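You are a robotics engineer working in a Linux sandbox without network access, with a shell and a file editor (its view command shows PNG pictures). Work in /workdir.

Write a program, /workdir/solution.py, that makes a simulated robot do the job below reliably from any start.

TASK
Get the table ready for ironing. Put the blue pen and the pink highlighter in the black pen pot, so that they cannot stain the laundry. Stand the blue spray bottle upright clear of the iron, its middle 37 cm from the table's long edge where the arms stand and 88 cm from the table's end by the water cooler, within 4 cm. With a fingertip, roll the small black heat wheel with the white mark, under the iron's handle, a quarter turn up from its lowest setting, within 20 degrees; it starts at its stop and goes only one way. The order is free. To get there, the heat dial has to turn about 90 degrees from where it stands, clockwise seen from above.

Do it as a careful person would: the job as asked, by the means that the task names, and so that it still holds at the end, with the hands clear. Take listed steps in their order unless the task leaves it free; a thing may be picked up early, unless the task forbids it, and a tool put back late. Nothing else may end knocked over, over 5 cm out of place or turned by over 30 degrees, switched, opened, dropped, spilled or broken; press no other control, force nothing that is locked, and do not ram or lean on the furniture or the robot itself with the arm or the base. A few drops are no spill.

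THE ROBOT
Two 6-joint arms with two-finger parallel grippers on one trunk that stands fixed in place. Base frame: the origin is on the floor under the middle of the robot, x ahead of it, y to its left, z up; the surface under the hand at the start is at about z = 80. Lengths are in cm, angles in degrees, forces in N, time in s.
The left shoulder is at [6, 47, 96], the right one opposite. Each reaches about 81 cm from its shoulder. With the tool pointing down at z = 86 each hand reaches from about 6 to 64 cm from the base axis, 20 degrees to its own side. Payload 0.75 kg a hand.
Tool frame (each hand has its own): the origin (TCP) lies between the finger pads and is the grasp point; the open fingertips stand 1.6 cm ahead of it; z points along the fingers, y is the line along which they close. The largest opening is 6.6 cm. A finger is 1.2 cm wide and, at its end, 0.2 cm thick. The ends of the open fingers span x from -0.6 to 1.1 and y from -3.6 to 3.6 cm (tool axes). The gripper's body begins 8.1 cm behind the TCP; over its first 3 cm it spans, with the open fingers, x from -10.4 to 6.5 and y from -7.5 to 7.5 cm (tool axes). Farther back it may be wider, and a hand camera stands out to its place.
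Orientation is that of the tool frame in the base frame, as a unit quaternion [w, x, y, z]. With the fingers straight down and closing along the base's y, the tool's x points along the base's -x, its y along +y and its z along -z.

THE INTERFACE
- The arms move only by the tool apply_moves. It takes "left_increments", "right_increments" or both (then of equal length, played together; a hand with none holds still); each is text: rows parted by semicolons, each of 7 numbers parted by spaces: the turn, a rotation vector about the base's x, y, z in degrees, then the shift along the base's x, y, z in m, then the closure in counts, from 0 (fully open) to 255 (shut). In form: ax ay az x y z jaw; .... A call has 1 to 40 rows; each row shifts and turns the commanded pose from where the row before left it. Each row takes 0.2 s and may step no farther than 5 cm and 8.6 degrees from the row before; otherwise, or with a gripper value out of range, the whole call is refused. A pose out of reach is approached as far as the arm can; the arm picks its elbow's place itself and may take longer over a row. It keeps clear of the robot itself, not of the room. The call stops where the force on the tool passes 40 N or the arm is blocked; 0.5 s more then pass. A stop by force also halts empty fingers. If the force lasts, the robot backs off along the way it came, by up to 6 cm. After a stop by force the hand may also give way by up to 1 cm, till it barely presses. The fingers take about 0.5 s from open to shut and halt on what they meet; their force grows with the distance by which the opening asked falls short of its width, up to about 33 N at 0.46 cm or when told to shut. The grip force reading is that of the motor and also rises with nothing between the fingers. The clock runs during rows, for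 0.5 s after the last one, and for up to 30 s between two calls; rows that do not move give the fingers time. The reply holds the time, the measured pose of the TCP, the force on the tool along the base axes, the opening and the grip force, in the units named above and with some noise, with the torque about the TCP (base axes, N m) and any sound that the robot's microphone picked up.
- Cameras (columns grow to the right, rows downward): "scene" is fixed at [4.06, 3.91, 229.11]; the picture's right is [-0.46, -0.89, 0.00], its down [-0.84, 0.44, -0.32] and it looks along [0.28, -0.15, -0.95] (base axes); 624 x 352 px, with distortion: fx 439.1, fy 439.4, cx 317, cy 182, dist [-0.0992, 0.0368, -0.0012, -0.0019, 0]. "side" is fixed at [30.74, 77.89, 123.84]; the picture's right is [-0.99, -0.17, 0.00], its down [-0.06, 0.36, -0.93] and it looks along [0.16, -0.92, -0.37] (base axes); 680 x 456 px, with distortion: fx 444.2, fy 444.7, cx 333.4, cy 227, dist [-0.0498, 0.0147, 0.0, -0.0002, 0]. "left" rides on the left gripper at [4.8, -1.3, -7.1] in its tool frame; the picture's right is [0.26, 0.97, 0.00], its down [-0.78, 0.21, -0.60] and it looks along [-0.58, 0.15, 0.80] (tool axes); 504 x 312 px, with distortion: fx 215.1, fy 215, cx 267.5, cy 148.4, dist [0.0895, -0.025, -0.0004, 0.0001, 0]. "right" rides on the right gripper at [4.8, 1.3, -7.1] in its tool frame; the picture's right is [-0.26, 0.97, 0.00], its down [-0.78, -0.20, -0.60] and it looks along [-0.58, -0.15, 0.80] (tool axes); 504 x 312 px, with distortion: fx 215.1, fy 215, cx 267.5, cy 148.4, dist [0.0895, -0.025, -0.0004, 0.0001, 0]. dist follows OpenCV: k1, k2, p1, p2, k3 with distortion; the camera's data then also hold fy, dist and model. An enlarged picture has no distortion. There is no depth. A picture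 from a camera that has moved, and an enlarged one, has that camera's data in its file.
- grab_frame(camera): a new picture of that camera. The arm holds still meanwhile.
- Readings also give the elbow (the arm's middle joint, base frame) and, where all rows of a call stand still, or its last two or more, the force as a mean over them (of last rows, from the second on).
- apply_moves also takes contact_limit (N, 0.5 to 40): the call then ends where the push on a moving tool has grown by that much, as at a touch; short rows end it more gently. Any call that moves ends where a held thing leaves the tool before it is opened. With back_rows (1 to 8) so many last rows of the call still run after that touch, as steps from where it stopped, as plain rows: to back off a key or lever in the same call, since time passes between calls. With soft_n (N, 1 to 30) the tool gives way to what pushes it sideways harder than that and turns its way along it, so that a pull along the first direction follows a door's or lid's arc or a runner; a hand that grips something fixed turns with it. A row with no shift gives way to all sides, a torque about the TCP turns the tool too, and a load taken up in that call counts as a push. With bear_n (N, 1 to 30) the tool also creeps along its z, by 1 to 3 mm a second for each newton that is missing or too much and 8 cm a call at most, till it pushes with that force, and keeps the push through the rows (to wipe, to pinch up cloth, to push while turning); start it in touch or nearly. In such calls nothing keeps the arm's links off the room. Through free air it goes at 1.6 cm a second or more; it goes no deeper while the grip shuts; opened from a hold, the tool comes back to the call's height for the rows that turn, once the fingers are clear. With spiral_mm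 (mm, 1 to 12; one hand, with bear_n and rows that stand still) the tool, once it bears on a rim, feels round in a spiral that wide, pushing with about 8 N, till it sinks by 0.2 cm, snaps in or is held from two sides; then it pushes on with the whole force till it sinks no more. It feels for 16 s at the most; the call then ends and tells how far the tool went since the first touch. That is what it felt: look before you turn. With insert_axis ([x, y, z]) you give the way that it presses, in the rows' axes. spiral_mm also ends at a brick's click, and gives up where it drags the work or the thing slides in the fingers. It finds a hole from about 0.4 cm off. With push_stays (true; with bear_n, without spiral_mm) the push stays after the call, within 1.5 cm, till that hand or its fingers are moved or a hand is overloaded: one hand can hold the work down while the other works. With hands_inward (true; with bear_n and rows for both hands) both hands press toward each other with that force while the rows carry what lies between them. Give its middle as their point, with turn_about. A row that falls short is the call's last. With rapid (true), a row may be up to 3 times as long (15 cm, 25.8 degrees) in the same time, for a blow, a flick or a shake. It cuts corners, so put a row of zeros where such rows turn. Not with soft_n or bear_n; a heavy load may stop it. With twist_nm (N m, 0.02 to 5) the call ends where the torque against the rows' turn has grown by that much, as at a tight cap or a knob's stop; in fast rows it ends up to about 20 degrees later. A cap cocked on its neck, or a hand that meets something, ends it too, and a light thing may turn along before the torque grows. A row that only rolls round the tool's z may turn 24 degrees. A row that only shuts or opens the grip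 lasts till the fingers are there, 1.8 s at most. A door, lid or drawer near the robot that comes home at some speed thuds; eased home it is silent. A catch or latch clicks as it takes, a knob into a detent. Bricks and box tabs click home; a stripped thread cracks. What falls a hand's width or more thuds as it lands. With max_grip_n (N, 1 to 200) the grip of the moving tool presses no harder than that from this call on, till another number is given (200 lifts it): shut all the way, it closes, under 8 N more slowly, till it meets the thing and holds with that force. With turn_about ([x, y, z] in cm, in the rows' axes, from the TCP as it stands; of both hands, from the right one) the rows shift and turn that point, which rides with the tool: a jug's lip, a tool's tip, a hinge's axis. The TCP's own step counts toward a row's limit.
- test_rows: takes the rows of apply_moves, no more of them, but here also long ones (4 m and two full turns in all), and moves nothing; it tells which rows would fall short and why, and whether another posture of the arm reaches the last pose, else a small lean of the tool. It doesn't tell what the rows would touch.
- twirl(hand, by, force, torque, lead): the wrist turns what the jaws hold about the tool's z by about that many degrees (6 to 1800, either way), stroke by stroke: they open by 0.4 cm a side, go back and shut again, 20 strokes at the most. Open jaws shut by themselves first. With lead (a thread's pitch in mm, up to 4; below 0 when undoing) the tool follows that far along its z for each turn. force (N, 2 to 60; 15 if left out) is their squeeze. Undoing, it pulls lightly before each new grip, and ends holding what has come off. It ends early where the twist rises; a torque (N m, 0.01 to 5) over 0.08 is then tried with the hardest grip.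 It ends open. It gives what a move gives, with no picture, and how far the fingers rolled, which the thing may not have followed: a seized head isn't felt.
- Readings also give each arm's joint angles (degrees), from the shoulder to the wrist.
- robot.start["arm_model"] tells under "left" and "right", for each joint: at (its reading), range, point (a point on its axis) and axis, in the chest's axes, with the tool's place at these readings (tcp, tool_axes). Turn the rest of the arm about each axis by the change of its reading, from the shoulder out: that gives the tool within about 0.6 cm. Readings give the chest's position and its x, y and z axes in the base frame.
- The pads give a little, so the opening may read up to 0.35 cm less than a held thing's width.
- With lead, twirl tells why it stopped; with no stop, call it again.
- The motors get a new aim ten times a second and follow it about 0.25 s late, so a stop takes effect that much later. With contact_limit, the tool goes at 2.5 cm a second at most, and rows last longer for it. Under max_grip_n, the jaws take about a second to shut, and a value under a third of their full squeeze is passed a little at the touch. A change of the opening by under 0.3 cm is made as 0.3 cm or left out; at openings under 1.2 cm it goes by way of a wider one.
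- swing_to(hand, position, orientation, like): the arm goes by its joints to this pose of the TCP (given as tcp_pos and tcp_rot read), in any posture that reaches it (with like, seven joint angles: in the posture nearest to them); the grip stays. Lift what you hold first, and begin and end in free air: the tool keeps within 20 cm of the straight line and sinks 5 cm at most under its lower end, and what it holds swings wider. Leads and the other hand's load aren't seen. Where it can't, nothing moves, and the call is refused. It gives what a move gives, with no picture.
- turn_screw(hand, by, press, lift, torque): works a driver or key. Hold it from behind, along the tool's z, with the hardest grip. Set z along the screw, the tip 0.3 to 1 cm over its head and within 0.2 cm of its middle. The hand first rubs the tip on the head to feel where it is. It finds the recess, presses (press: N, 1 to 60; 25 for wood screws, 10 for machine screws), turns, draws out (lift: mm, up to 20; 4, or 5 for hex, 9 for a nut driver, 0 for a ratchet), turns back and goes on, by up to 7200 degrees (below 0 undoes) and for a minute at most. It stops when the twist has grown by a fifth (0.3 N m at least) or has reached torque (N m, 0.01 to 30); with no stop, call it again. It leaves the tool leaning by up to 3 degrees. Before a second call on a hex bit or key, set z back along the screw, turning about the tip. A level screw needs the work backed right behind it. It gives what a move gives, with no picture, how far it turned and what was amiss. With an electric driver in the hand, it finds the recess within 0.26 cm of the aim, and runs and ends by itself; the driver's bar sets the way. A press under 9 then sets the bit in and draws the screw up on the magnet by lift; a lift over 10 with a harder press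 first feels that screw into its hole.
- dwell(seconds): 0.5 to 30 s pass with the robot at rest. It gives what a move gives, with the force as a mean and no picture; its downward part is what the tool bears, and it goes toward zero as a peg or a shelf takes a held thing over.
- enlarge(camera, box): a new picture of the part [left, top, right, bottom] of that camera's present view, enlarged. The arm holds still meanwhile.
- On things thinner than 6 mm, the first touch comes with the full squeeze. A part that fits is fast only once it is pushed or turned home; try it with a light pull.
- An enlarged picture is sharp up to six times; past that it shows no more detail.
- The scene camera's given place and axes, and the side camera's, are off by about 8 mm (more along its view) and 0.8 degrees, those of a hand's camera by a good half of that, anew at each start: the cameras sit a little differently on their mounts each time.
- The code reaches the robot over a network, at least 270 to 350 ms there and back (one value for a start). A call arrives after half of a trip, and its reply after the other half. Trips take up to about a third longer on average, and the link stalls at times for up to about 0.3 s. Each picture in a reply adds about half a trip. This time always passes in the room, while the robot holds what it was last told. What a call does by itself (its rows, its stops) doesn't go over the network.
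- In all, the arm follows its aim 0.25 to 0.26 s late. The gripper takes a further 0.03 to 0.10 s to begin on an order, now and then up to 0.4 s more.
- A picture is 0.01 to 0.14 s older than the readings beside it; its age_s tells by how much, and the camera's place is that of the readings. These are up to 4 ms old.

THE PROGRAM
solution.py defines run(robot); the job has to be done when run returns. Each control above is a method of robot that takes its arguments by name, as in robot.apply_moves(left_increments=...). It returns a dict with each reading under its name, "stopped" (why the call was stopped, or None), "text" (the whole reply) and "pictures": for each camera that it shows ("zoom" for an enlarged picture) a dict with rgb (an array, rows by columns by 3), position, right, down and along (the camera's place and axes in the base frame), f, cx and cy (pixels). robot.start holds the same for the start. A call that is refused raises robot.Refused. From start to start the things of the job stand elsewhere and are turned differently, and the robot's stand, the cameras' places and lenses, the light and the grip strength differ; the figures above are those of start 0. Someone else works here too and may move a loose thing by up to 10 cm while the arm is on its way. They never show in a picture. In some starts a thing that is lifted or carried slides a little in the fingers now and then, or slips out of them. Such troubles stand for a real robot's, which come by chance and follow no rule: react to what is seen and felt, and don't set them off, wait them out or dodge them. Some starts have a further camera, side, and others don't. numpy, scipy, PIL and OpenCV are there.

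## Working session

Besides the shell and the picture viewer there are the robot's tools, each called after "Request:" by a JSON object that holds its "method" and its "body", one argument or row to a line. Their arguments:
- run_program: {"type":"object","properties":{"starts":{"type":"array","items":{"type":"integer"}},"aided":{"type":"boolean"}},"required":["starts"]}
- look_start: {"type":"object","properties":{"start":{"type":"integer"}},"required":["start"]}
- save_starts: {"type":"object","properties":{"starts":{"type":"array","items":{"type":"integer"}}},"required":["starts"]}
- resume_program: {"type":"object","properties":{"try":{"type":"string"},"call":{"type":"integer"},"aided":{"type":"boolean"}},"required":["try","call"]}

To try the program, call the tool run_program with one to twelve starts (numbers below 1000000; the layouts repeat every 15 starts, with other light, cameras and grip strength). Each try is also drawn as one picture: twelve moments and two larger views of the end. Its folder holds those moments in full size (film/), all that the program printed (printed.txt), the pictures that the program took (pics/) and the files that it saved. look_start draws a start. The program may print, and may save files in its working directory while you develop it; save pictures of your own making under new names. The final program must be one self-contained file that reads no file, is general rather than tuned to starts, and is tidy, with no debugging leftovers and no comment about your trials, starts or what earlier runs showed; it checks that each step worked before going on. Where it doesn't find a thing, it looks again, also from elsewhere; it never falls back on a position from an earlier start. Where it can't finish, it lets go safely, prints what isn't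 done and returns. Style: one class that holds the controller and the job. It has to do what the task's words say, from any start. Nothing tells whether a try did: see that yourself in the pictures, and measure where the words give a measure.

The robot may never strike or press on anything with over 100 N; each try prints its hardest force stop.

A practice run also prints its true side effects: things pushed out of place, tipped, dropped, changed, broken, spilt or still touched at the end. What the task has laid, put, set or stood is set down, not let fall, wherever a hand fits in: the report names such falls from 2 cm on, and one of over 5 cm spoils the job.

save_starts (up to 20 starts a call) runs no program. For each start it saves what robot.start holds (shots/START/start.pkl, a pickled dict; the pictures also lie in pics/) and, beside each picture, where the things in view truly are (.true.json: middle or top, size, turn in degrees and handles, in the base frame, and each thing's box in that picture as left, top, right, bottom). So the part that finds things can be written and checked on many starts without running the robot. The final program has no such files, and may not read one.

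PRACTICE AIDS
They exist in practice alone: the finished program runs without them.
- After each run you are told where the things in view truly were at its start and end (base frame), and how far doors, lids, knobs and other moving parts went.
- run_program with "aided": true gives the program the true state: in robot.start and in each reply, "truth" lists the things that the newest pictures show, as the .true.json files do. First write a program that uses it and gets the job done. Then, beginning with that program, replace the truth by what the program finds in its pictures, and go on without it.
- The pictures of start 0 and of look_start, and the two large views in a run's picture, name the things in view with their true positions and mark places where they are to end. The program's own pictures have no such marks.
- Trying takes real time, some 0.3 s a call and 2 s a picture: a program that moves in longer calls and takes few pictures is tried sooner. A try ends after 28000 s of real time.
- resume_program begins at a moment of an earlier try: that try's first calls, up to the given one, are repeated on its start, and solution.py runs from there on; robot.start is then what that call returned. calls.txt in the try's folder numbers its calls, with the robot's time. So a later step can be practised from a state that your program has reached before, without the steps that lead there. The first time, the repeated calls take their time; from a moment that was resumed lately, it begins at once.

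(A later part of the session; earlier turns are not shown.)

```bash
cd /workdir && cat parts/15_move.py parts/20_pics.py
```

```text
    # ----------------------------------------------------------------- motion

    def send(self, hand, steps, **options):
        """Play steps (turn, shift) as rows.

        The friction of a nearly straight arm reads as a large force, so a stop
        there only ends the move; the callers see how far it got.
        """
        counts = round(255 * (1 - self.opening[hand] / FULL_OPENING))
        rows = [" ".join(f"{value:.5f}" for value in np.r_[spin, shift / 100]) + f" {counts}" for spin, shift in steps]
        for first in range(0, len(rows), 40):
            increments = {hand + "_increments": ";".join(rows[first:first + 40])}
            self.readings = self.robot.apply_moves(**increments, **options)
            if hand in self.held and self.width(hand) < THICKNESS[self.held[hand][0]] / 3:
                raise Setback(f"the {self.held.pop(hand)[0]} slipped out of the fingers")
            if self.readings["stopped"] and self.read_angles(hand)[2] > STRAIGHT_ELBOW:
                raise Setback(f"the {hand} arm was {self.readings['stopped']}")
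            if self.readings["stopped"]:
                return

    @staticmethod
    def steps(start, end, stride):
        """A straight way between two poses, in equal steps."""
        spin, shift = spin_between(start, end), end[:3, 3] - start[:3, 3]
        count = int(max(np.linalg.norm(shift) / stride, np.linalg.norm(spin) / min(8.0, 3 * stride))) + 1
        return [(spin / count, shift / count)] * count

    def miss(self, hand, target):
        """How far the tool is from a pose, with 15 degrees counted as 1 cm."""
        tool = self.tool(hand)
        return np.linalg.norm((target - tool)[:3, 3]) + np.linalg.norm(spin_between(tool, target)) / 15

    def move(self, hand, target, within, stride=2.0):
        """Move the tool straight to a pose in free air, and take up the soft joints' lag."""
        for _ in range(6):
            if self.miss(hand, target) < within:
                return
            self.send(hand, self.steps(self.tool(hand), target, stride))
        if self.miss(hand, target) > within + 1:
            raise Setback(f"the {hand} hand does not get to its place")

    def push(self, hand, shift):
        """Shift the tool's aim slowly, whether or not the tool can follow."""
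        self.send(hand, self.steps(np.eye(4), pose(np.eye(3), shift), 0.4))

    def creep(self, hand, target):
        """Move straight to a pose in short legs, so that the joints' slack cannot lead the tool astray."""
        start = self.tool(hand)
        for share in np.linspace(0, 1, len(self.steps(start, target, 0.8)) + 1)[1:]:
            self.send(hand, self.steps(self.tool(hand), between(start, target, share), 1.0))

    def lower(self, hand, target):
        """Let the hand sink to about a pose, till it bears lightly; gives how far above it that is."""
        force = 4
        for _ in range(5):
            before = self.tool(hand)[2, 3] - target[2, 3]
            self.send(hand, [STILL] * int(3 * np.clip(before, 0, 7) + 7), bear_n=force, insert_axis=[0, 0, -1])
            height = self.tool(hand)[2, 3] - target[2, 3]
            if height < 0.3 or (before - height < 0.3 and force > 4):
                break
            force += 3 * (before - height < 5)
        return height

    def follow(self, hand, path, stride):
        """Move the tool along closely spaced poses."""
        steps, last = [], path[0]
        for here, ahead in zip(path[1:], path[2:] + [None]):
            if ahead is None or len(self.steps(last, ahead, stride)) > 1:
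                steps, last = steps + self.steps(last, here, stride), here
        self.send(hand, steps)

    def travel(self, hand, target):
        """Go to a pose by the joints, with the shoulder raised as far as the things on the way ask."""
        error, bulk, end = self.joint_error[hand], self.bulk(hand), self.inverse(hand, target)
        if end is None:
            raise Setback(f"the {hand} hand cannot reach its place")

        def route(first, second):
            start = self.read_angles(hand) + error
            stops = [start, start - first * np.eye(6)[1], end - second * np.eye(6)[1], end]
            legs = [np.linspace(a, b, int(np.abs(b - a).max() / 3) + 2)[1:] for a, b in zip(stops, stops[1:])]
            return np.vstack([start] + legs)

        def risk(way):
            poses = [self.forward(hand, angles) for angles in way]
            heights = [apply(tool, bulk)[:, 2].min() - TABLE_Z for tool in poses]
            return np.exp(-np.minimum(self.gaps(poses, bulk), heights)).sum() + 0.005 * len(way)

        for _ in range(3):
            way = min((route(*lifts) for lifts in itertools.product((0, 8, 16, 26), repeat=2)), key=risk)
            self.follow(hand, [self.forward(hand, angles - error) for angles in way], 3.0 if hand in self.held else 4.0)
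            if self.miss(hand, target) < 5:
                return
        raise Setback(f"the {hand} hand does not get to its place")

    def grip(self, hand, opening):
        """Set the fingers' opening; gives the width that they reach."""
        self.opening[hand] = opening
        self.send(hand, [STILL] * 5)
        return self.width(hand)

    def width(self, hand):
        return self.readings[hand + "_gripper_width"]

    def park(self, hand):
        parked = self.posture(hand, *PARKED)
        if np.abs(self.read_angles(hand) - self.inverse(hand, parked)).max() > 8:
            self.travel(hand, parked)

    # --------------------------------------------------------------- pictures

    def picture(self, camera, reply):
        """A reply's picture with its lens, its given pose and the arm's readings."""
        given = reply["pictures"].get("zoom") or reply["pictures"][camera]
        axes = np.stack([given["right"], given["down"], given["along"]], axis=1)
        picture = {
            "camera": camera,
            "rgb": np.asarray(given["rgb"]),
            "lens": np.array([[given["f"], 0, given["cx"]], [0, given.get("fy", given["f"]), given["cy"]], [0, 0, 1.0]]),
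            "dist": np.asarray(given.get("dist", np.zeros(5)), float),
            "given": pose(Rotation.from_matrix(axes).as_matrix(), given["position"]),
        }
        if camera in HANDS:
            picture["angles"] = self.read_angles(camera)
        picture["pose"] = self.camera_pose(picture, self.camera_error, self.joint_error)
        if camera == "scene":
            picture["clear"] = ~self.arms_mask(picture)
        elif camera in self.finger_mask and self.opening[camera] == FULL_OPENING:
            picture["clear"] = ~self.finger_mask[camera]
        picture["gain"] = np.ones(3)
        if self.reference:
            picture["gain"] = self.gain(picture)
        return picture

    def arms_mask(self, picture):
        """The pixels of a scene picture that the arms and their loads may cover."""
        mask = np.zeros(picture["rgb"].shape[:2], np.uint8)
        joint = drum((4.5, -4), (4.5, 4))
        for hand in HANDS:
            tool, elbow = self.tool(hand), joint + self.readings[hand + "_elbow"]
            solids = [apply(tool, solid) for solid in gripper(self.width(hand)) + self.load(hand)]
            solids += [np.vstack([elbow, joint + end]) for end in (self.shoulder(hand), apply(tool, -20 * UP))]
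            for solid in solids:
                cv2.fillConvexPoly(mask, cv2.convexHull(self.project(picture, solid).astype(np.int32)), 1)
        return ndimage.binary_dilation(mask, iterations=int(picture["lens"][0, 0] / 250) + 1)

    def gain(self, picture):
        """The factors that give a picture the reference's colours, with the table's grey at 1."""
        points = self.grid(*WORK_AREA, 0.7)
        (own, seen), (wanted, known) = self.sample([picture], points), self.sample([self.reference], points)
        both = seen & known
        if both.sum() < 200:
            return np.full(3, 1 / np.percentile(picture["rgb"], 75))
        both &= own.sum(axis=2) >= np.percentile(own.sum(axis=2)[both], 60)
        return np.median(wanted[both] / (own[both] + 1), axis=0)

    def camera_pose(self, picture, camera_error, joint_error):
        camera = picture["camera"]
        mounted = picture["given"] @ pose(turn(camera_error[camera][:3]), camera_error[camera][3:])
        if camera in HANDS:
            return self.correction(camera, picture["angles"], joint_error[camera]) @ mounted
        return mounted

    def look(self, camera):
        return self.picture(camera, self.robot.grab_frame(camera=camera))

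    def zoom(self, camera, centre, times):
        """An enlarged picture round a pixel of the camera's plain picture."""
        size = np.array(self.robot.start["pictures"][camera]["rgb"].shape[1::-1])
        half = size / (2 * times)
        centre = np.clip(centre, half, size - half)
        box = [int(round(edge)) for edge in np.r_[centre - half, centre + half]]
        return self.picture(camera, self.robot.enlarge(camera=camera, box=box))

    @staticmethod
    def project(picture, points):
        """The pixels that show these points; far outside for points out of view."""
        local = apply(np.linalg.inv(picture["pose"]), points)
        flat = local[..., :2] / np.maximum(local[..., 2:], 1e-3)
        x, y = flat[..., 0], flat[..., 1]
        k1, k2, p1, p2, _ = picture["dist"]
        r2 = np.minimum(x * x + y * y, 2.5)
        gain = 1 + k1 * r2 + k2 * r2 * r2
        bent = np.stack([x * gain + 2 * p1 * x * y + p2 * (r2 + 2 * x * x),
                         y * gain + p1 * (r2 + 2 * y * y) + 2 * p2 * x * y], axis=-1)
        return np.clip(bent * np.diag(picture["lens"])[:2] + picture["lens"][:2, 2], -1e4, 1e4)

    @staticmethod
    def rays(picture, pixels):
        """The directions, in the camera's axes, in which these pixels look."""
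        flat = cv2.undistortPoints(np.asarray(pixels, float).reshape(-1, 1, 2), picture["lens"], picture["dist"])
        return np.c_[flat[:, 0], np.ones(len(flat))]

    @staticmethod
    def meet(camera_pose, rays, height=TABLE_Z):
        """Where rays of a camera meet a horizontal plane."""
        rays = rays @ camera_pose[:3, :3].T
        return camera_pose[:3, 3] + rays * (height - camera_pose[2, 3]) / rays[..., 2:]

    @staticmethod
    def grid(low, high, step, height=TABLE_Z):
        """Points on a horizontal plane: rows run along x and columns along y."""
        x, y = np.meshgrid(np.arange(low[0], high[0], step), np.arange(low[1], high[1], step), indexing="ij")
        return np.stack([x, y, np.full_like(x, height)], axis=-1)

    def sample(self, pictures, points):
        """The colours seen at a 2-D array of points, and where any picture shows them.

        Later pictures go before earlier ones.
        """
        colours = np.zeros(points.shape, np.float32)
        seen = np.zeros(points.shape[:2], bool)
        for picture in pictures:
            pixels = self.project(picture, points).astype(np.float32)
            clear = picture.get("clear", np.ones(picture["rgb"].shape[:2], bool))
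            shown = cv2.remap(clear.astype(np.float32), pixels, None, cv2.INTER_LINEAR) > 0.99
            colours[shown] = cv2.remap(picture["rgb"].astype(np.float32), pixels, None, cv2.INTER_LINEAR)[shown]
            colours[shown] *= picture["gain"]
            seen |= shown
        return colours, seen
```

```bash
cd /workdir && cat parts/30_cal.py parts/35_survey.py parts/40_find.py parts/45_table.py parts/50_watch.py
```

```text
    # ------------------------------------------------------------ calibration

    def texture(self, pictures, points):
        """The table top's faint pattern at grid points, where it is seen, and where it is bare."""
        colours, seen = self.sample(pictures, points)
        weight = seen.astype(np.float32)
        grey = np.log(colours.mean(axis=2) + 0.06) * weight
        fine, coarse = (cv2.GaussianBlur(grey, (0, 0), s) / (cv2.GaussianBlur(weight, (0, 0), s) + 1e-6) for s in (1.2, 4))
        kinds = tints(colours)
        bare = ndimage.binary_closing(kinds["grey"] + kinds["pad"] > 0.5, iterations=2)
        return np.tanh((fine - coarse) / 0.012) * weight, seen, bare

    def match(self, view, overview, search, bareness):
        """Patches of the table top that a hand camera and the scene camera both show.

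        Gives the rays of both cameras, and weights that count a patch on a straight
        edge only across it.
        """
        step, half = 0.25, 12
        reach = int(search / step)
        foot = view["pose"][:3, 3]
        points = self.grid(foot - 50, foot + 50, step)
        own, seen, _ = self.texture([view], points)
        whole, known, bare = self.texture(overview, points)
        seen &= np.linalg.norm(points - foot, axis=2) < 1.9 * (foot[2] - TABLE_Z)
        here, there, weights = [], [], []
        for i, j in itertools.product(range(half + reach, len(points) - half - reach, 10), repeat=2):
            patch = np.s_[i - half:i + half + 1, j - half:j + half + 1]
            if not (seen[patch].all() and known[patch].all()) or bare[patch].mean() < bareness:
                continue
            window = whole[i - half - reach:i + half + reach + 1, j - half - reach:j + half + reach + 1]
            score = cv2.matchTemplate(window, own[patch], cv2.TM_CCOEFF_NORMED)
            a, b = np.unravel_index(score.argmax(), score.shape)
            if score[a, b] < 0.45 or not (0 < a < 2 * reach and 0 < b < 2 * reach):
                continue
            top = score[a - 1:a + 2, b - 1:b + 2]
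            slope = np.array([top[2, 1] - top[0, 1], top[1, 2] - top[1, 0]]) / 2
            cross = (top[2, 2] + top[0, 0] - top[0, 2] - top[2, 0]) / 4
            curve = -np.array([[top[:, 1] @ [1, -2, 1], cross], [cross, top[1] @ [1, -2, 1]]])
            values, vectors = np.linalg.eigh(curve)
            offset = np.array([a, b]) - reach + np.clip(np.linalg.solve(curve + 0.003 * np.eye(2), slope), -1, 1)
            here.append(points[i, j])
            there.append(points[i, j] + np.r_[offset * step, 0])
            weights.append(np.clip(values[:, None] / 0.06 - 0.1, 0, 1) * vectors.T)
        return (apply(np.linalg.inv(view["pose"]), np.reshape(here, (-1, 3))),
                apply(np.linalg.inv(overview[0]["pose"]), np.reshape(there, (-1, 3))),
                np.reshape(weights, (-1, 2, 2)))

    def tip_pixels(self, hand, camera_error, corners=TIP_CORNERS):
        """Where a hand's camera shows points that are given in its tool's frame."""
        mount = self.mounts[hand]
        error = pose(turn(camera_error[hand][:3]), camera_error[hand][3:])
        return self.project(dict(mount, pose=mount["pose"] @ error), corners)

    def find_fingertips(self, hand, views):
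        """The pixels of the open fingers' corners; the fingers stay dark in all views."""
        brightest = np.max([view["rgb"].max(axis=2) for view in views], axis=0)
        labels, _ = ndimage.label(ndimage.binary_opening(brightest < 90, iterations=2))
        fingers = (labels > 0) & (np.bincount(labels.ravel())[labels] > 2000)
        self.finger_mask[hand] = ndimage.binary_dilation(fingers, iterations=4)
        fine = cv2.resize(np.where(self.finger_mask[hand], brightest, 255), None, fx=4, fy=4)
        dark = (np.argwhere(fine < 90)[:, ::-1] + 0.5) / 4 - 0.5
        guesses = self.tip_pixels(hand, self.camera_error)
        beyond = self.tip_pixels(hand, self.camera_error, TIP_CORNERS * [2.5, 0.85, 1])
        nearest = np.linalg.norm(dark[:, None] - guesses, axis=2).argmin(axis=1)
        return np.array([max(dark[nearest == side], key=(beyond - guesses)[side].dot) for side in (0, 1)])

    def calibrate(self, overview, views):
        """Fit the joints' and cameras' errors so that all pictures agree on the table top."""
        tips = {hand: self.find_fingertips(hand, views[hand]) for hand in HANDS}
        hand_views = [dict(view, clear=~self.finger_mask[hand]) for hand in HANDS for view in views[hand]]
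        spread = np.r_[np.tile([0.9, 0.7, 0.9, 2.5, 1.5, 2.5], 2), np.tile([0.4, 0.4, 0.4, 0.5, 0.5, 0.5], 2),
                       0.6, 0.6, 0.6, 0.6, 0.6, 1.0]

        def unpack(values):
            parts = values.reshape(5, 6)
            return dict(zip(HANDS + ("scene",), parts[2:])), dict(zip(HANDS, parts[:2]))

        def misses(values):
            errors = unpack(values)
            scene = self.camera_pose(overview[0], *errors)
            return np.concatenate([
                np.einsum("nij,nj->ni", weights, (self.meet(self.camera_pose(view, *errors), own) - self.meet(scene, theirs))[:, :2])
                for view, (own, theirs, weights) in zip(hand_views, matches)])

        def costs(values):
            tip_misses = [self.tip_pixels(hand, unpack(values)[0]) - tips[hand] for hand in HANDS]
            return np.r_[(trust * misses(values)).ravel(), np.ravel(tip_misses), values / spread]

        values = np.zeros(30)
        for search, bareness, tolerances in ((6.0, 0, (2.0, 1.0, 0.5)), (2.5, 0, (0.5, 0.3)), (1.25, 0.9, (0.3, 0.15))):
            matches = [self.match(view, overview, search, bareness) for view in hand_views]
            for tolerance in np.repeat(tolerances, 3):
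                trust = 1 / (1 + (misses(values) ** 2).sum(axis=1, keepdims=True) / tolerance**2) / (3 * tolerance)
                values = least_squares(costs, values, max_nfev=2).x
            self.camera_error, self.joint_error = unpack(values)
            for picture in overview + hand_views:
                picture["pose"] = self.camera_pose(picture, self.camera_error, self.joint_error)
        return np.median(np.linalg.norm(misses(values), axis=1))

    def overview(self):
        """Enlarged scene pictures that together show the part of the table within reach."""
        plain = self.look("scene")
        size = np.array(plain["rgb"].shape[1::-1])
        pixels = self.project(plain, self.grid(*WORK_AREA, 2.0)).reshape(-1, 2)
        pixels = pixels[np.all((pixels > 0) & (pixels < size), axis=1)]
        tile = 0.93 * size / 3
        corner = pixels.min(axis=0)
        cells, counts = np.unique((pixels - corner) // tile, axis=0, return_counts=True)
        return [plain] + [self.zoom("scene", corner + (cell + 0.5) * tile, 3) for cell in cells[counts > 25]]

    def set_reference(self, picture):
        """Take the commonest light colour before the robot as the table's grey."""
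        colours, seen = self.sample([picture], self.grid((28, -40), (50, 40), 1.0))
        self.reference = dict(picture, gain=picture["gain"] / np.median(colours[seen], axis=0))

    def survey(self):
        """Look at the table with all cameras and calibrate them."""
        for hand in HANDS:
            self.park(hand)
        self.set_reference(self.look("scene"))
        overview = self.overview()
        views = {hand: [] for hand in HANDS}
        for hand in HANDS:
            for posture in SURVEY:
                self.travel(hand, self.posture(hand, *posture))
                views[hand].append(self.look(hand))
            self.park(hand)
        self.calibrate(overview, views)
        self.reference["pose"] = overview[0]["pose"]
        return overview, views

    # --------------------------------------------------------- finding things

    @staticmethod
    def outline(eye, solids, place, step, half):
        """The shadow that convex solids throw from the eye on the table, round their place."""
        shadow = np.zeros((2 * half + 1, 2 * half + 1), np.uint8)
        for solid in solids:
            rays = apply(place, solid) - eye
            cast = eye + rays * (TABLE_Z - eye[2]) / np.minimum(rays[:, 2:], -1.0)
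            pixels = ((cast - place[:3, 3])[:, 1::-1] / step + half) * 16
            cv2.fillConvexPoly(shadow, cv2.convexHull(pixels.round().astype(np.int32)), 1, shift=4)
        return shadow.astype(np.float32)

    def fit_shape(self, name, pictures, centre, headings, reach, step):
        """Slide a thing's outline over the pictures; gives the best score, up to 1, and place."""
        eye = pictures[-1]["pose"][:3, 3]
        corners = np.vstack(solids_of(name))
        growth = (eye[2] - TABLE_Z) / (eye[2] - TABLE_Z - corners[:, 2].max())
        size = np.linalg.norm(corners[:, :2], axis=1).max() * growth + np.linalg.norm((centre - eye)[:2]) * (growth - 1)
        half, slide = int((size + 1.5) / step), int(reach / step)
        span = (half + slide) * step
        colours, seen = self.sample(pictures, self.grid(centre - span, centre + span + step / 2, step))
        kinds = tints(colours)
        margin = cv2.getStructuringElement(cv2.MORPH_ELLIPSE, (2 * round(0.8 / step) + 1,) * 2)
        best = (-1.0, None)
        for heading in headings:
            place, score, hidden = pose(turn(heading * UP), centre), 0.0, 0.0
            for kind, weight, solids in reversed(SHAPES[name]):
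                inside = self.outline(eye, solids, place, step, half)
                around = (cv2.dilate(inside, margin) - inside) * (1 - hidden)
                inside, hidden = inside * (1 - hidden), np.maximum(hidden, inside)
                template = inside / (inside.sum() + 1) - around / (around.sum() + 1)
                score = score + weight * cv2.matchTemplate((kinds[kind] - 0.5) * seen, template, cv2.TM_CCORR)
            cell = np.unravel_index(score.argmax(), score.shape)
            if score[cell] > best[0]:
                best = (score[cell], shifted(place, np.r_[(np.array(cell) - slide) * step, 0]))
        return best

    def find(self, name, pictures, area=WORK_AREA):
        """The score and place of the best match for a thing within an area."""
        eye = pictures[-1]["pose"][:3, 3]
        kind, _, solids = SHAPES[name][0]
        points = self.grid(*area, 0.3, TABLE_Z + np.vstack(solids)[:, 2].mean())
        colours, seen = self.sample(pictures, points)
        shown = tints(colours)[kind] * seen
        blur = 3.0 + np.ptp(np.vstack(solids)[:, 1])
        blobs = ndimage.gaussian_filter(shown, blur) - ndimage.gaussian_filter(shown, 2 * blur)
        peaks = (blobs == ndimage.maximum_filter(blobs, 15)) & (blobs > 0.02)
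        spots = points[peaks][np.argsort(-blobs[peaks])[:6]]
        headings = [0] if name == "pot" else range(0, 360, 9)
        fits = [self.fit_shape(name, pictures, np.r_[spot[:2], TABLE_Z], headings, 6.0, 0.25) for spot in spots]
        if not fits:
            return 0.0, None
        _, place = max(fits, key=lambda fit: fit[0])
        headings = [0] if name == "pot" else heading_of(place[:3, 0]) + np.r_[-6:7:1.5, 174:187:1.5]
        return self.fit_shape(name, pictures, place[:3, 3], headings, 1.6, 0.1)

    def find_long_edge(self, pictures):
        """A frame on the table's near edge, with x across the table and y along it, or None."""
        points = self.grid((10, -50), (42, 50), 0.1, 0.0)[:, ::10]
        best = (0.0, None)
        for heading in np.arange(-6, 6.1, 0.25):
            frame = pose(turn(heading * UP), TABLE_Z * UP)
            colours, seen = self.sample(pictures, apply(frame, points))
            light = ndimage.gaussian_filter1d(np.log(colours.mean(axis=2) + 0.03), 1.0, axis=0)
            both = seen[4:] & seen[:-4]
            share = (np.tanh(np.abs(light[4:] - light[:-4]) / 0.1) * both).sum(axis=1) / (both.sum(axis=1) + 5)
            lines = np.flatnonzero((share > 0.4) & (share == ndimage.maximum_filter1d(share, 15)))
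            if len(lines) and share[lines[-1]] + 0.2 * points[lines[-1], 0, 0] > best[0]:
                across = points[lines[-1] + 2, 0, 0]
                best = (share[lines[-1]] + 0.2 * points[lines[-1], 0, 0], frame @ pose(np.eye(3), [across, 0, 0]))
        return best[1]

    def find_end(self, picture, edge):
        """How far along its edge the table ends at the cooler's wooden stand, or None."""
        points = self.grid((20, 70), (42, 150), 0.2, 0.0)
        colours, seen = self.sample([picture], apply(edge, points))
        wood = ndimage.binary_opening((tints(colours)["wood"] > 0.5) & seen, np.ones((3, 8)))
        first = wood.argmax(axis=1)
        ends = [points[row, column, 1] for row, column in enumerate(first) if column > 10 and seen[row, column - 10:column].all()]
        return np.median(ends) if len(ends) > 20 else None

    def find_mark(self, picture, centre, heading):
        """The wheel's middle and its mark's heading, given rough values of both, or None."""
        points = self.grid(centre - 4.5, centre + 4.5, 0.04, centre[2])
        colours, seen = self.sample([picture], points)
        light = np.log(colours.mean(axis=2) + 0.05) * seen
        ridge = cv2.morphologyEx(light, cv2.MORPH_TOPHAT, cv2.getStructuringElement(cv2.MORPH_ELLIPSE, (19, 19)))
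        labels, count = ndimage.label((ridge > 0.45) & (ridge > 0.62 * ndimage.maximum_filter(ridge, 25)) & seen)
        best = (0.0, None)
        for label in range(1, count + 1):
            spots = points[labels == label]
            if len(spots) < 60:
                continue
            spreads, axes = np.linalg.eigh(np.cov(spots[:, :2].T))
            width, length = np.sqrt(12 * spreads)
            for found in heading_of(axes[:, 1]), heading_of(-axes[:, 1]):
                middle = spots.mean(axis=0) - MARK_RADIUS * level(found)
                off = np.linalg.norm(middle - centre)
                score = ridge[labels == label].mean() / (2 + off + abs(wrap(found - heading)) / 60)
                if 0.9 < length < 1.8 and width < 0.5 and off < 2.5 and score > best[0]:
                    best = (score, (middle, found))
        return best[1]

    def find_in_pot(self, name, pictures):
        """The length of a pen that shows in the pot, and its place as it leans from the floor to the rim."""
        pot, radius = self.places["pot"][:3, 3], THICKNESS[name] / 2
        inner = POT_RADIUS - 0.3 - radius
        kind, _, (solid,) = SHAPES[name][0]
        axis = np.linspace([solid[:, 0].min(), 0, radius], [solid[:, 0].max(), 0, radius], 40)
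        places, doubts = [], []
        for heading, skew, side in itertools.product(range(0, 360, 8), range(-40, 41, 10), (0, 180)):
            foot = (POT_FLOOR + radius / 2) * UP - inner * level(heading + skew)
            slope = unit(POT_HEIGHT * UP + inner * level(heading - skew) - foot)
            rotation = aim(heading, -90 - np.degrees(np.arcsin(slope[2]))) @ turn(side * UP)
            places.append(pose(rotation, pot + foot + HALF_LENGTH[name] * slope - radius * rotation[:, 2]))
            doubts.append(abs(skew) / 100)
        points = np.array([apply(place, axis) for place in places])
        colours, seen = self.sample(pictures, points)
        shown = tints(colours)[kind] * seen
        lengths = np.linalg.norm(np.cross(points[:, -1] - points[:, 0], unit(pictures[-1]["pose"][:3, 3] - pot)), axis=1)
        best = np.argmax((shown - 0.25 * seen).mean(axis=1) * lengths - doubts)
        return shown[best].mean() * lengths[best], places[best]

    # ---------------------------------------------------- keeping track of things

    def set_place(self, name, place):
        """Note where a thing is; all that lies under its parts counts as taken."""
        self.places[name], self.obstacles[name] = place, []
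        for solid in solids_of(name):
            corners = apply(place, solid)
            corners = np.vstack([corners, corners * [1, 1, 0]])
            faces = np.unique(ConvexHull(corners).equations.round(3), axis=0)
            self.obstacles[name].append((corners.min(axis=0) - ROOMY, corners.max(axis=0) + ROOMY, faces))

    def forget(self, name):
        self.places.pop(name, None)
        self.potted.discard(name)

    def glance(self, point):
        """The scene camera's pictures of the whole table and of what lies round a point."""
        plain = self.look("scene")
        return [plain, self.zoom("scene", self.project(plain, point), 3)]

    def crosses_pot(self, name, place):
        """Whether a pen that lay at this place would pass through the pot."""
        if name not in PENS or "pot" not in self.places:
            return False
        along, across, _ = apply(np.linalg.inv(place), self.places["pot"][:3, 3])
        return np.hypot(max(abs(along) - HALF_LENGTH[name], 0), across) < POT_RADIUS - 0.5

    def spot(self, name, pictures):
        """Look for a thing on the table, and for a pen also in the pot."""
        self.forget(name)
        score, place = self.find(name, pictures)
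        if score > SURE and not self.crosses_pot(name, place):
            self.set_place(name, place)
        elif name in PENS and "pot" in self.places:
            length, place = self.find_in_pot(name, pictures)
            if length > 1.0:
                self.set_place(name, place)
                self.potted.add(name)

    def recheck(self, point):
        """Check on the things while an arm is at work; gives those that are seen in place and those that have moved."""
        pictures, still, moved = self.glance(point), set(), set()
        for name in set(self.places) - self.potted:
            centre, heading = self.places[name][:3, 3], heading_of(self.places[name][:3, 0])
            here, _ = self.fit_shape(name, pictures, centre, [heading - 4, heading, heading + 4], 1.3, 0.15)
            score, place = self.find(name, pictures, (centre - 18, centre + 18))
            if score > max(SURE, here + 0.12) and not self.crosses_pot(name, place):
                self.set_place(name, place)
                moved.add(name)
            elif here > GLIMPSE:
                still.add(name)
        return still, moved

    def observe(self):
        """Find all things with the arms out of the way; the hands look for those that are hidden."""
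        for hand in HANDS:
            self.park(hand)
        wanted = [name for name in THINGS if name not in [held for held, _ in self.held.values()]]
        overview = self.overview()
        for name in wanted:
            self.spot(name, overview)
        for hand in HANDS:
            for posture in SEARCH:
                missing = [name for name in wanted if name not in self.places]
                if missing and hand not in self.held:
                    self.opening[hand] = FULL_OPENING
                    self.travel(hand, self.posture(hand, *posture))
                    view = [self.look(hand)]
                    for name in missing:
                        self.spot(name, view)
            self.park(hand)

    def find_goal(self):
        """Measure the bottle's goal from the table's long edge and from its end."""
        self.edge = self.find_long_edge(self.overview())
        if self.edge is None:
            raise Setback("the table's long edge is not found")
        for posture in END_VIEWS:
            self.travel("left", self.posture("left", *posture))
            end = self.find_end(self.look("left"), self.edge)
            if end is not None:
                self.goal = apply(self.edge, [BOTTLE_FROM_EDGE, end - BOTTLE_FROM_END, 0])
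                return
        raise Setback("the table's end is not found")
```

```bash
cd /workdir && cat parts/55_plan.py parts/60_carry.py parts/65_wheel.py parts/70_main.py parts/99_run.py
```

```text
    # --------------------------------------------------------------- planning

    def load(self, hand):
        """The convex parts of what a hand holds, in its tool frame."""
        if hand not in self.held:
            return []
        name, hold = self.held[hand]
        return [apply(np.linalg.inv(hold), solid) for solid in solids_of(name)]

    def bulk(self, hand):
        return skin(gripper(self.width(hand)) + self.load(hand))

    def gaps(self, poses, points, ignore=None):
        """For each pose, how near the points that ride with it come to the things on the table."""
        points = np.array([apply(each, points) for each in poses])
        gaps = np.full(points.shape[:2], ROOMY)
        for name, place in self.places.items():
            if name == "pot":
                x, y, z = np.moveaxis(points - place[:3, 3], -1, 0)
                gaps = np.minimum(gaps, np.hypot(np.hypot(x, y) - POT_RADIUS, np.maximum(z - POT_HEIGHT, 0)) - 0.25)
            elif name != ignore:
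                for low, high, faces in self.obstacles[name]:
                    near = np.all((points > low) & (points < high), axis=2)
                    gaps[near] = np.minimum(gaps[near], (points[near] @ faces[:, :3].T + faces[:, 3]).max(axis=1))
        return gaps.min(axis=1)

    def rate(self, hand, way, points, ignore=None):
        """What speaks against a short way of tool poses: little room, or awkward joint angles."""
        angles = []
        for tool in way:
            angles.append(self.inverse(hand, tool, near=angles[-1][3] if angles else 0.0))
            if angles[-1] is None or np.ptp(angles[-2:], axis=0).max() > 60:
                return np.inf
        gap = self.gaps(way, points, ignore).min()
        _, _, fold, roll, bend, spin = np.abs(angles).T
        awkward = (np.exp(-bend.min() / 10) + np.exp((42 - fold.min()) / 5) + np.exp((spin.max() - 175) / 5)
                   + (np.sin(np.radians(roll)) * bend).max() / 200)
        return 3 * np.exp(-gap) + awkward if gap > -0.5 else np.inf

    @staticmethod
    def holds(name):
        """Ways to hold a thing: what speaks against each, and the tool's pose in the thing's frame.

        The bottle is held by the flat sides of its head, clear of the trigger. A pen is held near
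        one end, with the fingers slanted so that it can later hang down into the pot.
        """
        if name == "bottle":
            return [(abs(skew) / 60 + abs(pitch - 45) / 150, pose(aim(side + skew, pitch), [0.3, 0, HEAD_HEIGHT]))
                    for side, skew, pitch in itertools.product((0, 180), range(-16, 17, 8), (15, 22, 30, 45, 60, 80))]
        holds = []
        for side, slant in itertools.product((0, 180), (10, 20, 30)):
            rotation = aim(side, 90 - slant, 180)
            holds.append((abs(slant - 20) / 60, pose(rotation, -GRIP_AT[name] * level(side) - rotation @ LOW_CORNER)))
        return holds

    @staticmethod
    def way_to(name, grasp):
        """The tool poses over which a hand comes to a thing, or leaves it."""
        back = -grasp[:3, 2] if name == "bottle" else UP
        return [shifted(grasp, distance * back) for distance in (9, 6, 3, 0)]

    @staticmethod
    def way_down(place, hold):
        """The tool poses over which a thing is lowered to its place: upright on the table or into the pot."""
        height = POT_HEIGHT + 3 if in_pot(place) else CARRY_HEIGHT
        return [shifted(place @ hold, share * height * UP) for share in np.linspace(1, 0, 4)]

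    def goal_places(self, hand, name, hold):
        """Places at which a thing that is held this way would be where it belongs."""
        if name == "bottle":
            spots = [self.goal + offset for offset in drum((0, 0), (1.0, 0), (2.0, 0))]
            gaps = self.gaps([pose(np.eye(3), spot) for spot in spots], drum((3.8, 0), (3.8, 5)), "bottle")
            spot = spots[np.argmin(3 * np.exp(-gaps) + 0.3 * np.linalg.norm(spots - self.goal, axis=1))]
            return [pose(turn(heading * UP), spot) for heading in range(0, 360, 12)]
        if "pot" not in self.places:
            return []
        side = 0 if hold[0, 3] < 0 else 180
        foot = HALF_LENGTH[name] * level(side) + THICKNESS[name] / 2 * UP
        lean = max(10.0, 30 - np.degrees(np.arccos(-hold[2, 2])))
        lanes = [np.zeros(3)]
        for other in self.potted:
            lanes = [way * LANE * self.places[other][:3, 1] for way in (-1, 1)]
        places = []
        for heading, lane in itertools.product(range(-120, 121, 12), lanes):
            rotation = aim(heading, lean) @ aim(side, 90, 180).T
            spot = self.places["pot"][:3, 3] + lane + (POT_FLOOR + 0.1) * UP - 0.07 * lean * level(heading)
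            places.append(pose(rotation, spot - rotation @ foot))
        return places

    def best_take(self, hand, name, place):
        """A hand's ways to hold a thing at a place, with their costs and the best first."""
        fingers = skin(gripper(FULL_OPENING if name == "bottle" else THICKNESS[name] + 3))
        rated = [(cost + self.rate(hand, self.way_to(name, place @ hold), fingers, name), hold)
                 for cost, hold in self.holds(name)]
        return sorted((each for each in rated if each[0] < np.inf), key=cost_of)

    def best_drop(self, hand, name, hold, places):
        """The cost and the best of these places for a thing that is held this way."""
        load = [apply(np.linalg.inv(hold), solid) for solid in solids_of(name)]
        points = skin(gripper(THICKNESS[name] + 1.5) + load)
        return min(((self.rate(hand, self.way_down(place, hold), points, name), place) for place in places),
                   key=cost_of, default=(np.inf, None))

    def best_transfer(self, hand, name, place):
        """The cost and the best hold for bringing a thing from a place to where it belongs."""
        rated = [(cost + self.best_drop(hand, name, hold, self.goal_places(hand, name, hold))[0], hold)
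                 for cost, hold in self.best_take(hand, name, place)[:8]]
        return min(rated, key=cost_of, default=(np.inf, None))

    def handover_places(self, giver, name, hold=None):
        """Free places between the arms from which the other hand can take a thing well."""
        taker = other_hand(giver)
        spots = apply(self.edge, self.grid((11, -24), (28, 25), 4.0, 0.0).reshape(-1, 3))
        spots = sorted(spots, key=lambda spot: max(np.linalg.norm(spot - self.shoulder(hand)) for hand in HANDS))
        places = [pose(turn((heading_of(spot - self.shoulder(taker)) + swing) * UP), spot)
                  for spot in spots for swing in (0, 45, 90, 135)]
        free = itertools.compress(places, self.gaps(places, skin(solids_of(name)), name) > 3.5)
        rated = [(cost, place) for place in itertools.islice(free, 40) for cost, _ in self.best_take(taker, name, place)[:1]]
        return [place @ pose(turn(flip * UP), 0) for _, place in sorted(rated, key=cost_of)[:15] for flip in (0, 180)]

    def plan(self, name):
        """The hand and the hold for a thing, and whether it has to be left for the other hand."""
        start = self.places[name]
        options = [(*self.best_transfer(hand, name, start), hand, False) for hand in HANDS]
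        for hand in HANDS if min(options, key=cost_of)[0] > HANDOVER_COST else ():
            takes = self.best_take(hand, name, start)[:8]
            places = self.handover_places(hand, name) if takes else []
            if places:
                later = self.best_transfer(other_hand(hand), name, places[0])[0]
                options += [(cost + self.best_drop(hand, name, hold, places)[0] + later + HANDOVER_COST / 2, hold, hand, True)
                            for cost, hold in takes]
        cost, hold, hand, handover = min(options, key=cost_of)
        if cost == np.inf:
            raise Setback(f"no hand can bring the {name} to its place")
        return hand, hold, handover

    # --------------------------------------------------------- moving a thing

    def reach_for(self, name):
        """Bring a hand near a thing and make sure that it is still there; gives the plan."""
        hand, hold, handover = self.plan(name)
        place = self.places[name]
        self.opening[hand] = FULL_OPENING
        self.travel(hand, self.way_to(name, place @ hold)[0])
        still, moved = self.recheck(place[:3, 3])
        if name in PENS and not moved:
            score, seen = self.fit_shape(name, [self.look(hand)], place[:3, 3], [heading_of(place[:3, 0])], 6.0, 0.1)
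            along, across, _ = apply(np.linalg.inv(place), seen[:3, 3])
            if score > GLIMPSE and abs(along) < 2.5 and abs(across) < 1.8:
                self.set_place(name, shifted(place, across * place[:3, 1]))
                still.add(name)
        if moved or name not in still:
            raise Setback(f"the {min(moved, default=name)} is no longer where it was seen")
        return hand, hold, handover

    def take(self, hand, name, hold):
        """Close the fingers on a thing and lift it."""
        grasp = self.places[name] @ hold
        self.move(hand, self.way_to(name, grasp)[0], 1.0)
        if name == "bottle":
            self.move(hand, grasp, 0.5)
        else:
            self.opening[hand] = THICKNESS[name] + 3
            self.move(hand, shifted(grasp, 3 * UP), 0.35)
            self.lower(hand, grasp)
        width = self.grip(hand, 0.0)
        if not THICKNESS[name] - 0.6 < width < THICKNESS[name] + 0.6:
            raise Setback(f"the fingers missed the {name}")
        hold = np.linalg.inv(self.places[name]) @ self.tool(hand)
        hold = pose(turn(-wrap(2 * heading_of(hold[:3, 1]) - 180) / 2 * UP), 0) @ hold
        hold[1, 3] = 0.0
        self.held[hand] = (name, hold)
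        self.forget(name)
        self.move(hand, shifted(self.tool(hand), (CARRY_HEIGHT if name == "bottle" else 8) * UP), 1.2, stride=1.0)

    def carry_upright(self, hand, target):
        """Carry the load to a pose without tilting it: low and round the things if there is room, else over them."""
        start, bulk = self.tool(hand), self.bulk(hand)
        across = np.cross(UP, unit((target - start)[:3, 3]))
        rated = []
        for share, swerve, rise in itertools.product((0.3, 0.5, 0.7), (0, 3, -3, 6, -6, 10, -10, 15, -15), (0, 11)):
            stops = [start, between(start, target, share), target]
            stops = [start] + [shifted(stop, rise * UP + aside * across) for stop, aside in zip(stops, (0, swerve, 0))] + [target]
            path = [start] + [between(a, b, part) for a, b in zip(stops, stops[1:])
                              for part in np.linspace(0, 1, len(self.steps(a, b, 1.8)) + 1)[1:]]
            rated.append((self.rate(hand, path[3:], bulk) + abs(swerve) / 60 + rise / 8, path))
        cost, path = min(rated, key=cost_of)
        if cost == np.inf:
            raise Setback("there is no free way for the bottle")
        self.follow(hand, path, 2.0)

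    def bring(self, hand, places):
        """Carry the load over the best of its places and check that nothing has moved meanwhile; gives the place."""
        name, hold = self.held[hand]
        for _ in range(4):
            cost, place = self.best_drop(hand, name, hold, places())
            if cost == np.inf:
                break
            above = self.way_down(place, hold)[0]
            if name == "bottle":
                self.carry_upright(hand, above)
            else:
                self.travel(hand, above)
            still, moved = self.recheck(place[:3, 3])
            if in_pot(place) and "pot" not in still:
                self.observe()
            elif not moved and self.miss(hand, above) < 4:
                return place
        raise Setback(f"no place is found for the {name}")

    def set_down(self, hand, find_places):
        """Lower the load at one of its places till it stands, let go and draw the hand clear."""
        name, hold = self.held[hand]
        blocked = []

        def places():
            return [place for place in find_places(hand, name, hold)
                    if all(np.linalg.norm(place[:3, 3] - spot) > 1.2 for spot in blocked)]

        while True:
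            place = self.bring(hand, places)
            way = self.way_down(place, hold)
            self.move(hand, way[0], 0.35 if in_pot(place) else 0.7)
            if self.lower(hand, way[-1]) < 1.8:
                break
            blocked.append(place[:3, 3])
            self.move(hand, way[0], 1.2)
            if len(blocked) > 2:
                raise Setback(f"something is in the way of the {name}")
        del self.held[hand]
        self.set_place(name, place)
        self.grip(hand, FULL_OPENING if name == "bottle" else THICKNESS[name] + 1.5)
        self.withdraw(hand)

    def withdraw(self, hand):
        """Draw the hand away from its work: upward if it points down, else backward first."""
        tool = self.tool(hand)
        back = UP if tool[2, 2] < -0.8 else 0.4 * UP - tool[:3, 2]
        self.move(hand, shifted(tool, 6 * back), 2.0, stride=1.0)

    def put_away(self, name):
        """Bring a thing to where it belongs, or to where the other hand can take it."""
        for needed in (name, "pot") if name in PENS else (name,):
            if needed not in self.places:
                raise Setback(f"the {needed} is not found")
        if self.goal is None:
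            self.find_goal()
        hand, hold, handover = self.reach_for(name)
        self.take(hand, name, hold)
        self.set_down(hand, self.handover_places if handover else self.goal_places)

    # --------------------------------------------------------- the heat wheel

    def wheel_centre(self):
        return self.places["iron"][:3, 3] + WHEEL_HEIGHT * UP

    def wheel_turn(self):
        """How far the wheel has turned on the iron since its mark was first seen."""
        if self.first_mark is None:
            return 0.0
        return wrap(heading_of(self.places["iron"][:3, 0]) + self.first_mark - self.mark)

    @staticmethod
    def beside_wheel(centre, heading, back, side=1.0):
        """The tool's pose with one fingertip beside the wheel's rim, or drawn back from there.

        Pushed forward, the finger on the left (side 1) rolls the wheel clockwise.
        """
        rotation, outward = aim(heading, WHEEL_PITCH, 180), side * level(heading + 90)
        tip = centre + (WHEEL_RADIUS + 0.25 + min(back / 4, 1.5)) * outward - 1.1 * level(heading) - 0.7 * UP
        return pose(rotation, tip - FULL_OPENING / 2 * outward - rotation @ LOW_CORNER - back * rotation[:, 2])

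    def plan_wheel(self):
        """The hand and its heading for reaching in under the iron's handle from the side."""
        options, centre, iron = [], self.wheel_centre(), self.places["iron"]
        for hand, skew in itertools.product(HANDS, (0, -6, 6, -12)):
            heading = heading_of(iron[:3, 1] * np.sign(iron[:3, 1] @ (centre - self.shoulder(hand)))) + skew
            way = [self.beside_wheel(centre, heading, back) for back in (14, 7, 0)]
            options.append((self.rate(hand, way, skin(gripper(FULL_OPENING)), "iron") + abs(skew) / 10, hand, heading))
        cost, hand, heading = min(options, key=cost_of)
        if cost == np.inf:
            raise Setback("no hand can reach the heat wheel")
        return hand, heading

    def read_wheel(self, hand, centre):
        """Note the mark's heading as a hand's camera sees it; gives the wheel's middle."""
        iron = heading_of(self.places["iron"][:3, 0])
        found = self.find_mark(self.look(hand), centre, iron - self.wheel_turn())
        if found is None:
            raise Setback("the heat wheel's mark is not seen")
        centre, self.mark = found
        if self.first_mark is None:
            self.first_mark = wrap(self.mark - iron)
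        return centre

    def stroke(self, hand, centre, heading, angle, press):
        """Lay a fingertip against the wheel's rim, roll the wheel by about an angle and draw back."""
        side = np.sign(angle)
        forward, outward = level(heading), side * level(heading + 90)
        start, clear = (self.beside_wheel(centre, heading, back, side) for back in (0, 6))
        self.move(hand, clear, 1.0)
        self.creep(hand, start)
        self.push(hand, press * (0.25 * forward - outward))
        travelled = (self.tool(hand) - start)[:3, 3] @ forward
        self.push(hand, (0.3 + np.radians(abs(angle)) * WHEEL_RADIUS - travelled) * forward)
        self.push(hand, (press + 1.2) * (outward - 0.4 * forward))
        self.creep(hand, clear)

    def turn_wheel(self):
        """Roll the wheel stroke by stroke, pressing harder where it doesn't follow."""
        if "iron" not in self.places:
            raise Setback("the iron is not found")
        hand, heading = self.plan_wheel()
        centre, press = self.wheel_centre(), 1.9
        self.opening[hand] = FULL_OPENING
        self.travel(hand, self.beside_wheel(centre, heading, 14))
        if self.recheck(centre)[1]:
            raise Setback("something has been moved")
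        self.move(hand, self.beside_wheel(centre, heading, 6), 1.0)
        centre = self.read_wheel(hand, centre)
        for _ in range(6):
            before = self.wheel_turn()
            if abs(WHEEL_TURN - before) < WHEEL_WITHIN / 2:
                break
            angle = np.clip(WHEEL_TURN - before, -LONGEST_STROKE, LONGEST_STROKE)
            self.stroke(hand, centre, heading, angle, press)
            centre = self.read_wheel(hand, centre)
            if (self.wheel_turn() - before) / angle < 0.6:
                press = min(press + 0.5, 3.4)
        self.move(hand, self.beside_wheel(centre, heading, 14), 2.0)

    # ---------------------------------------------------------- the whole job

    def done(self, task):
        if task == "wheel":
            return "iron" in self.places and abs(self.wheel_turn() - WHEEL_TURN) < WHEEL_WITHIN
        if task == "bottle":
            return (self.goal is not None and task in self.places
                    and np.linalg.norm(self.places[task][:3, 3] - self.goal) < BOTTLE_WITHIN)
        return task in self.potted

    def open_tasks(self):
        """What is left to do. The bottle goes first, but after a pen that lies close to its goal."""
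        tasks = ["bottle", *PENS, "wheel"]
        for name in PENS:
            if name in self.places and self.goal is not None:
                if np.linalg.norm(apply(self.places[name], skin(solids_of(name))) - self.goal, axis=1).min() < 7.5:
                    tasks.insert(0, tasks.pop(tasks.index(name)))
        return [task for task in tasks if not self.done(task)]

    def recover(self):
        """After a setback: set down what is held, and draw the hands clear."""
        for hand in HANDS:
            if hand in self.held and self.attempt(self.set_down, hand, self.handover_places):
                continue
            if hand in self.held:
                self.attempt(self.lower, hand, shifted(self.tool(hand), -25 * UP))
                self.held.pop(hand, None)
            if self.tool(hand)[2, 3] < TABLE_Z + 22:
                self.attempt(self.grip, hand, min(self.width(hand) + 1.5, FULL_OPENING))
                self.attempt(self.withdraw, hand)

    def attempt(self, step, *arguments):
        """Run a step; tells whether it worked."""
        try:
            step(*arguments)
        except (Setback, self.robot.Refused) as setback:
            print(f"Setback: {setback}")
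            return False
        return True

    def run(self):
        self.survey()
        self.attempt(self.find_goal)
        self.observe()
        tries, failures = Counter(), Counter()
        while tasks := [task for task in self.open_tasks() if tries[task] < TRIES]:
            task = min(tasks, key=lambda task: failures[task] // 2)
            tries[task] += 1
            if not (self.attempt(self.turn_wheel) if task == "wheel" else self.attempt(self.put_away, task)):
                failures[task] += 1
                self.recover()
            self.attempt(self.observe)
        left = self.open_tasks()
        print("Not done: " + ", ".join(left) if left else "The table is ready for ironing.")


def run(robot):
    IroningJob(robot).run()
```

```bash
cd /workdir && cat mk.sh dev/full.py dev/show.sh dev/sub.py dev/lib.py dev/v3.py; ls runs | tail -8
```

```text
#!/bin/bash
# mk.sh [experiment file]: builds solution.py; with a file, a development build
cd /workdir
if [ -z "$1" ]; then cat parts/*.py > solution.py; else cat parts/*.py dev/rec.py $1 > solution.py; fi
python -c "import ast;ast.parse(open('solution.py').read())" && wc -l solution.py
for n in ('put_away','take','set_down','travel','lower','recover','observe','turn_wheel','carry_upright','stroke'): trace(n)
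for n in ('calibrate','find','find_in_pot','plan','bring','find_mark'): trace(n,True)
_print = print
def print(*a): _print(*a); say('!!', *a)
def experiment(j): j.run()
#!/bin/bash
# show.sh run start [first last]
grep -v "grab_frame\|enlarge\|^= find " /workdir/runs/$1_start$2/dbg.txt | sed 's/  */ /g; s/\[ /[/g; s/ \]/]/g; s/p-90.0 r-*180//; s/ F \[/ F[/' | cut -c1-150 | awk '/put_away|turn_wheel/{p=1} p' | sed -n "${3:-1},${4:-400}p"
def sub(f,a,b,n=1):
    f='/workdir/parts/'+[x for x in __import__('os').listdir('/workdir/parts') if x.startswith(f)][0] if len(f)==2 else f
    s=open(f).read(); assert s.count(a)==n,(f,a,s.count(a)); open(f,'w').write(s.replace(a,b))
def between(f,a,b,new):
    f='/workdir/parts/'+[x for x in __import__('os').listdir('/workdir/parts') if x.startswith(f)][0] if len(f)==2 else f
    s=open(f).read(); i=s.index(a); j=s.index(b,i+1) if b else len(s); open(f,'w').write(s[:i]+new+s[j:])
import sys,pickle,time,types,glob,json,os; sys.path.insert(0,'/workdir/dev')
exec(''.join(open(f).read() for f in sorted(glob.glob('/workdir/parts/*.py'))))
from mos import mosaic
np.set_printoptions(precision=2,suppress=True,linewidth=220)
def load(d):
    L=pickle.load(open(d+'/log.pkl','rb'))
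    J=IroningJob(types.SimpleNamespace(start=L['log'][0])); J.__dict__.update(L['state']); J.L=L
    J.T={}
    for r in L['log']:
        for t in r.get('truth',[]): J.T.setdefault(t['name'],t)
    J.got=lambda n:[x[4] for x in L['dbg'] if x[0]==n]
    return J
def runs(p): return sorted(glob.glob('/workdir/runs/'+p+'_start*'),key=lambda d:int(d.split('start')[-1]))
def num(d): return int(d.split('start')[-1])
def bgr(a): return np.ascontiguousarray(np.clip(a,0,255).astype(np.uint8)[...,::-1])
def dots(im,px,col=(0,0,255),r=2,k=1):
    for p in np.reshape(px,(-1,2)): cv2.circle(im,tuple(int(round(v)) for v in (p+.5)*k-.5),r,col,-1)
exec(open('/workdir/dev/lib.py').read())
ims=[]
for d in sys.argv[1:]:
    J=load('/workdir/runs/'+d); D=J.L['dbg']
    x=[x for x in D if x[0]=='find' and x[2][0]=='pot' and len(x[2][1])>3][-1]
    o=np.array(J.T['pen pot']['centre'][:2]); c,s=J.sample(x[2][1],J.grid(o-[8,10],o+[24,22],.075,80)); k=tints(c)
    ims+=[bgr(c*170)[::-1,::-1].copy(),bgr(np.stack([k['pink'],k['aqua'],k['ink']],-1)*255)[::-1,::-1].copy(),bgr(np.stack([k['black']]*3,-1)*255)[::-1,::-1].copy()]
mosaic(ims,3,'v/a.png')
016_start5
017_start2
017_start5
018_start5
019_start0
019_start1
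019_start2
019_start3
```

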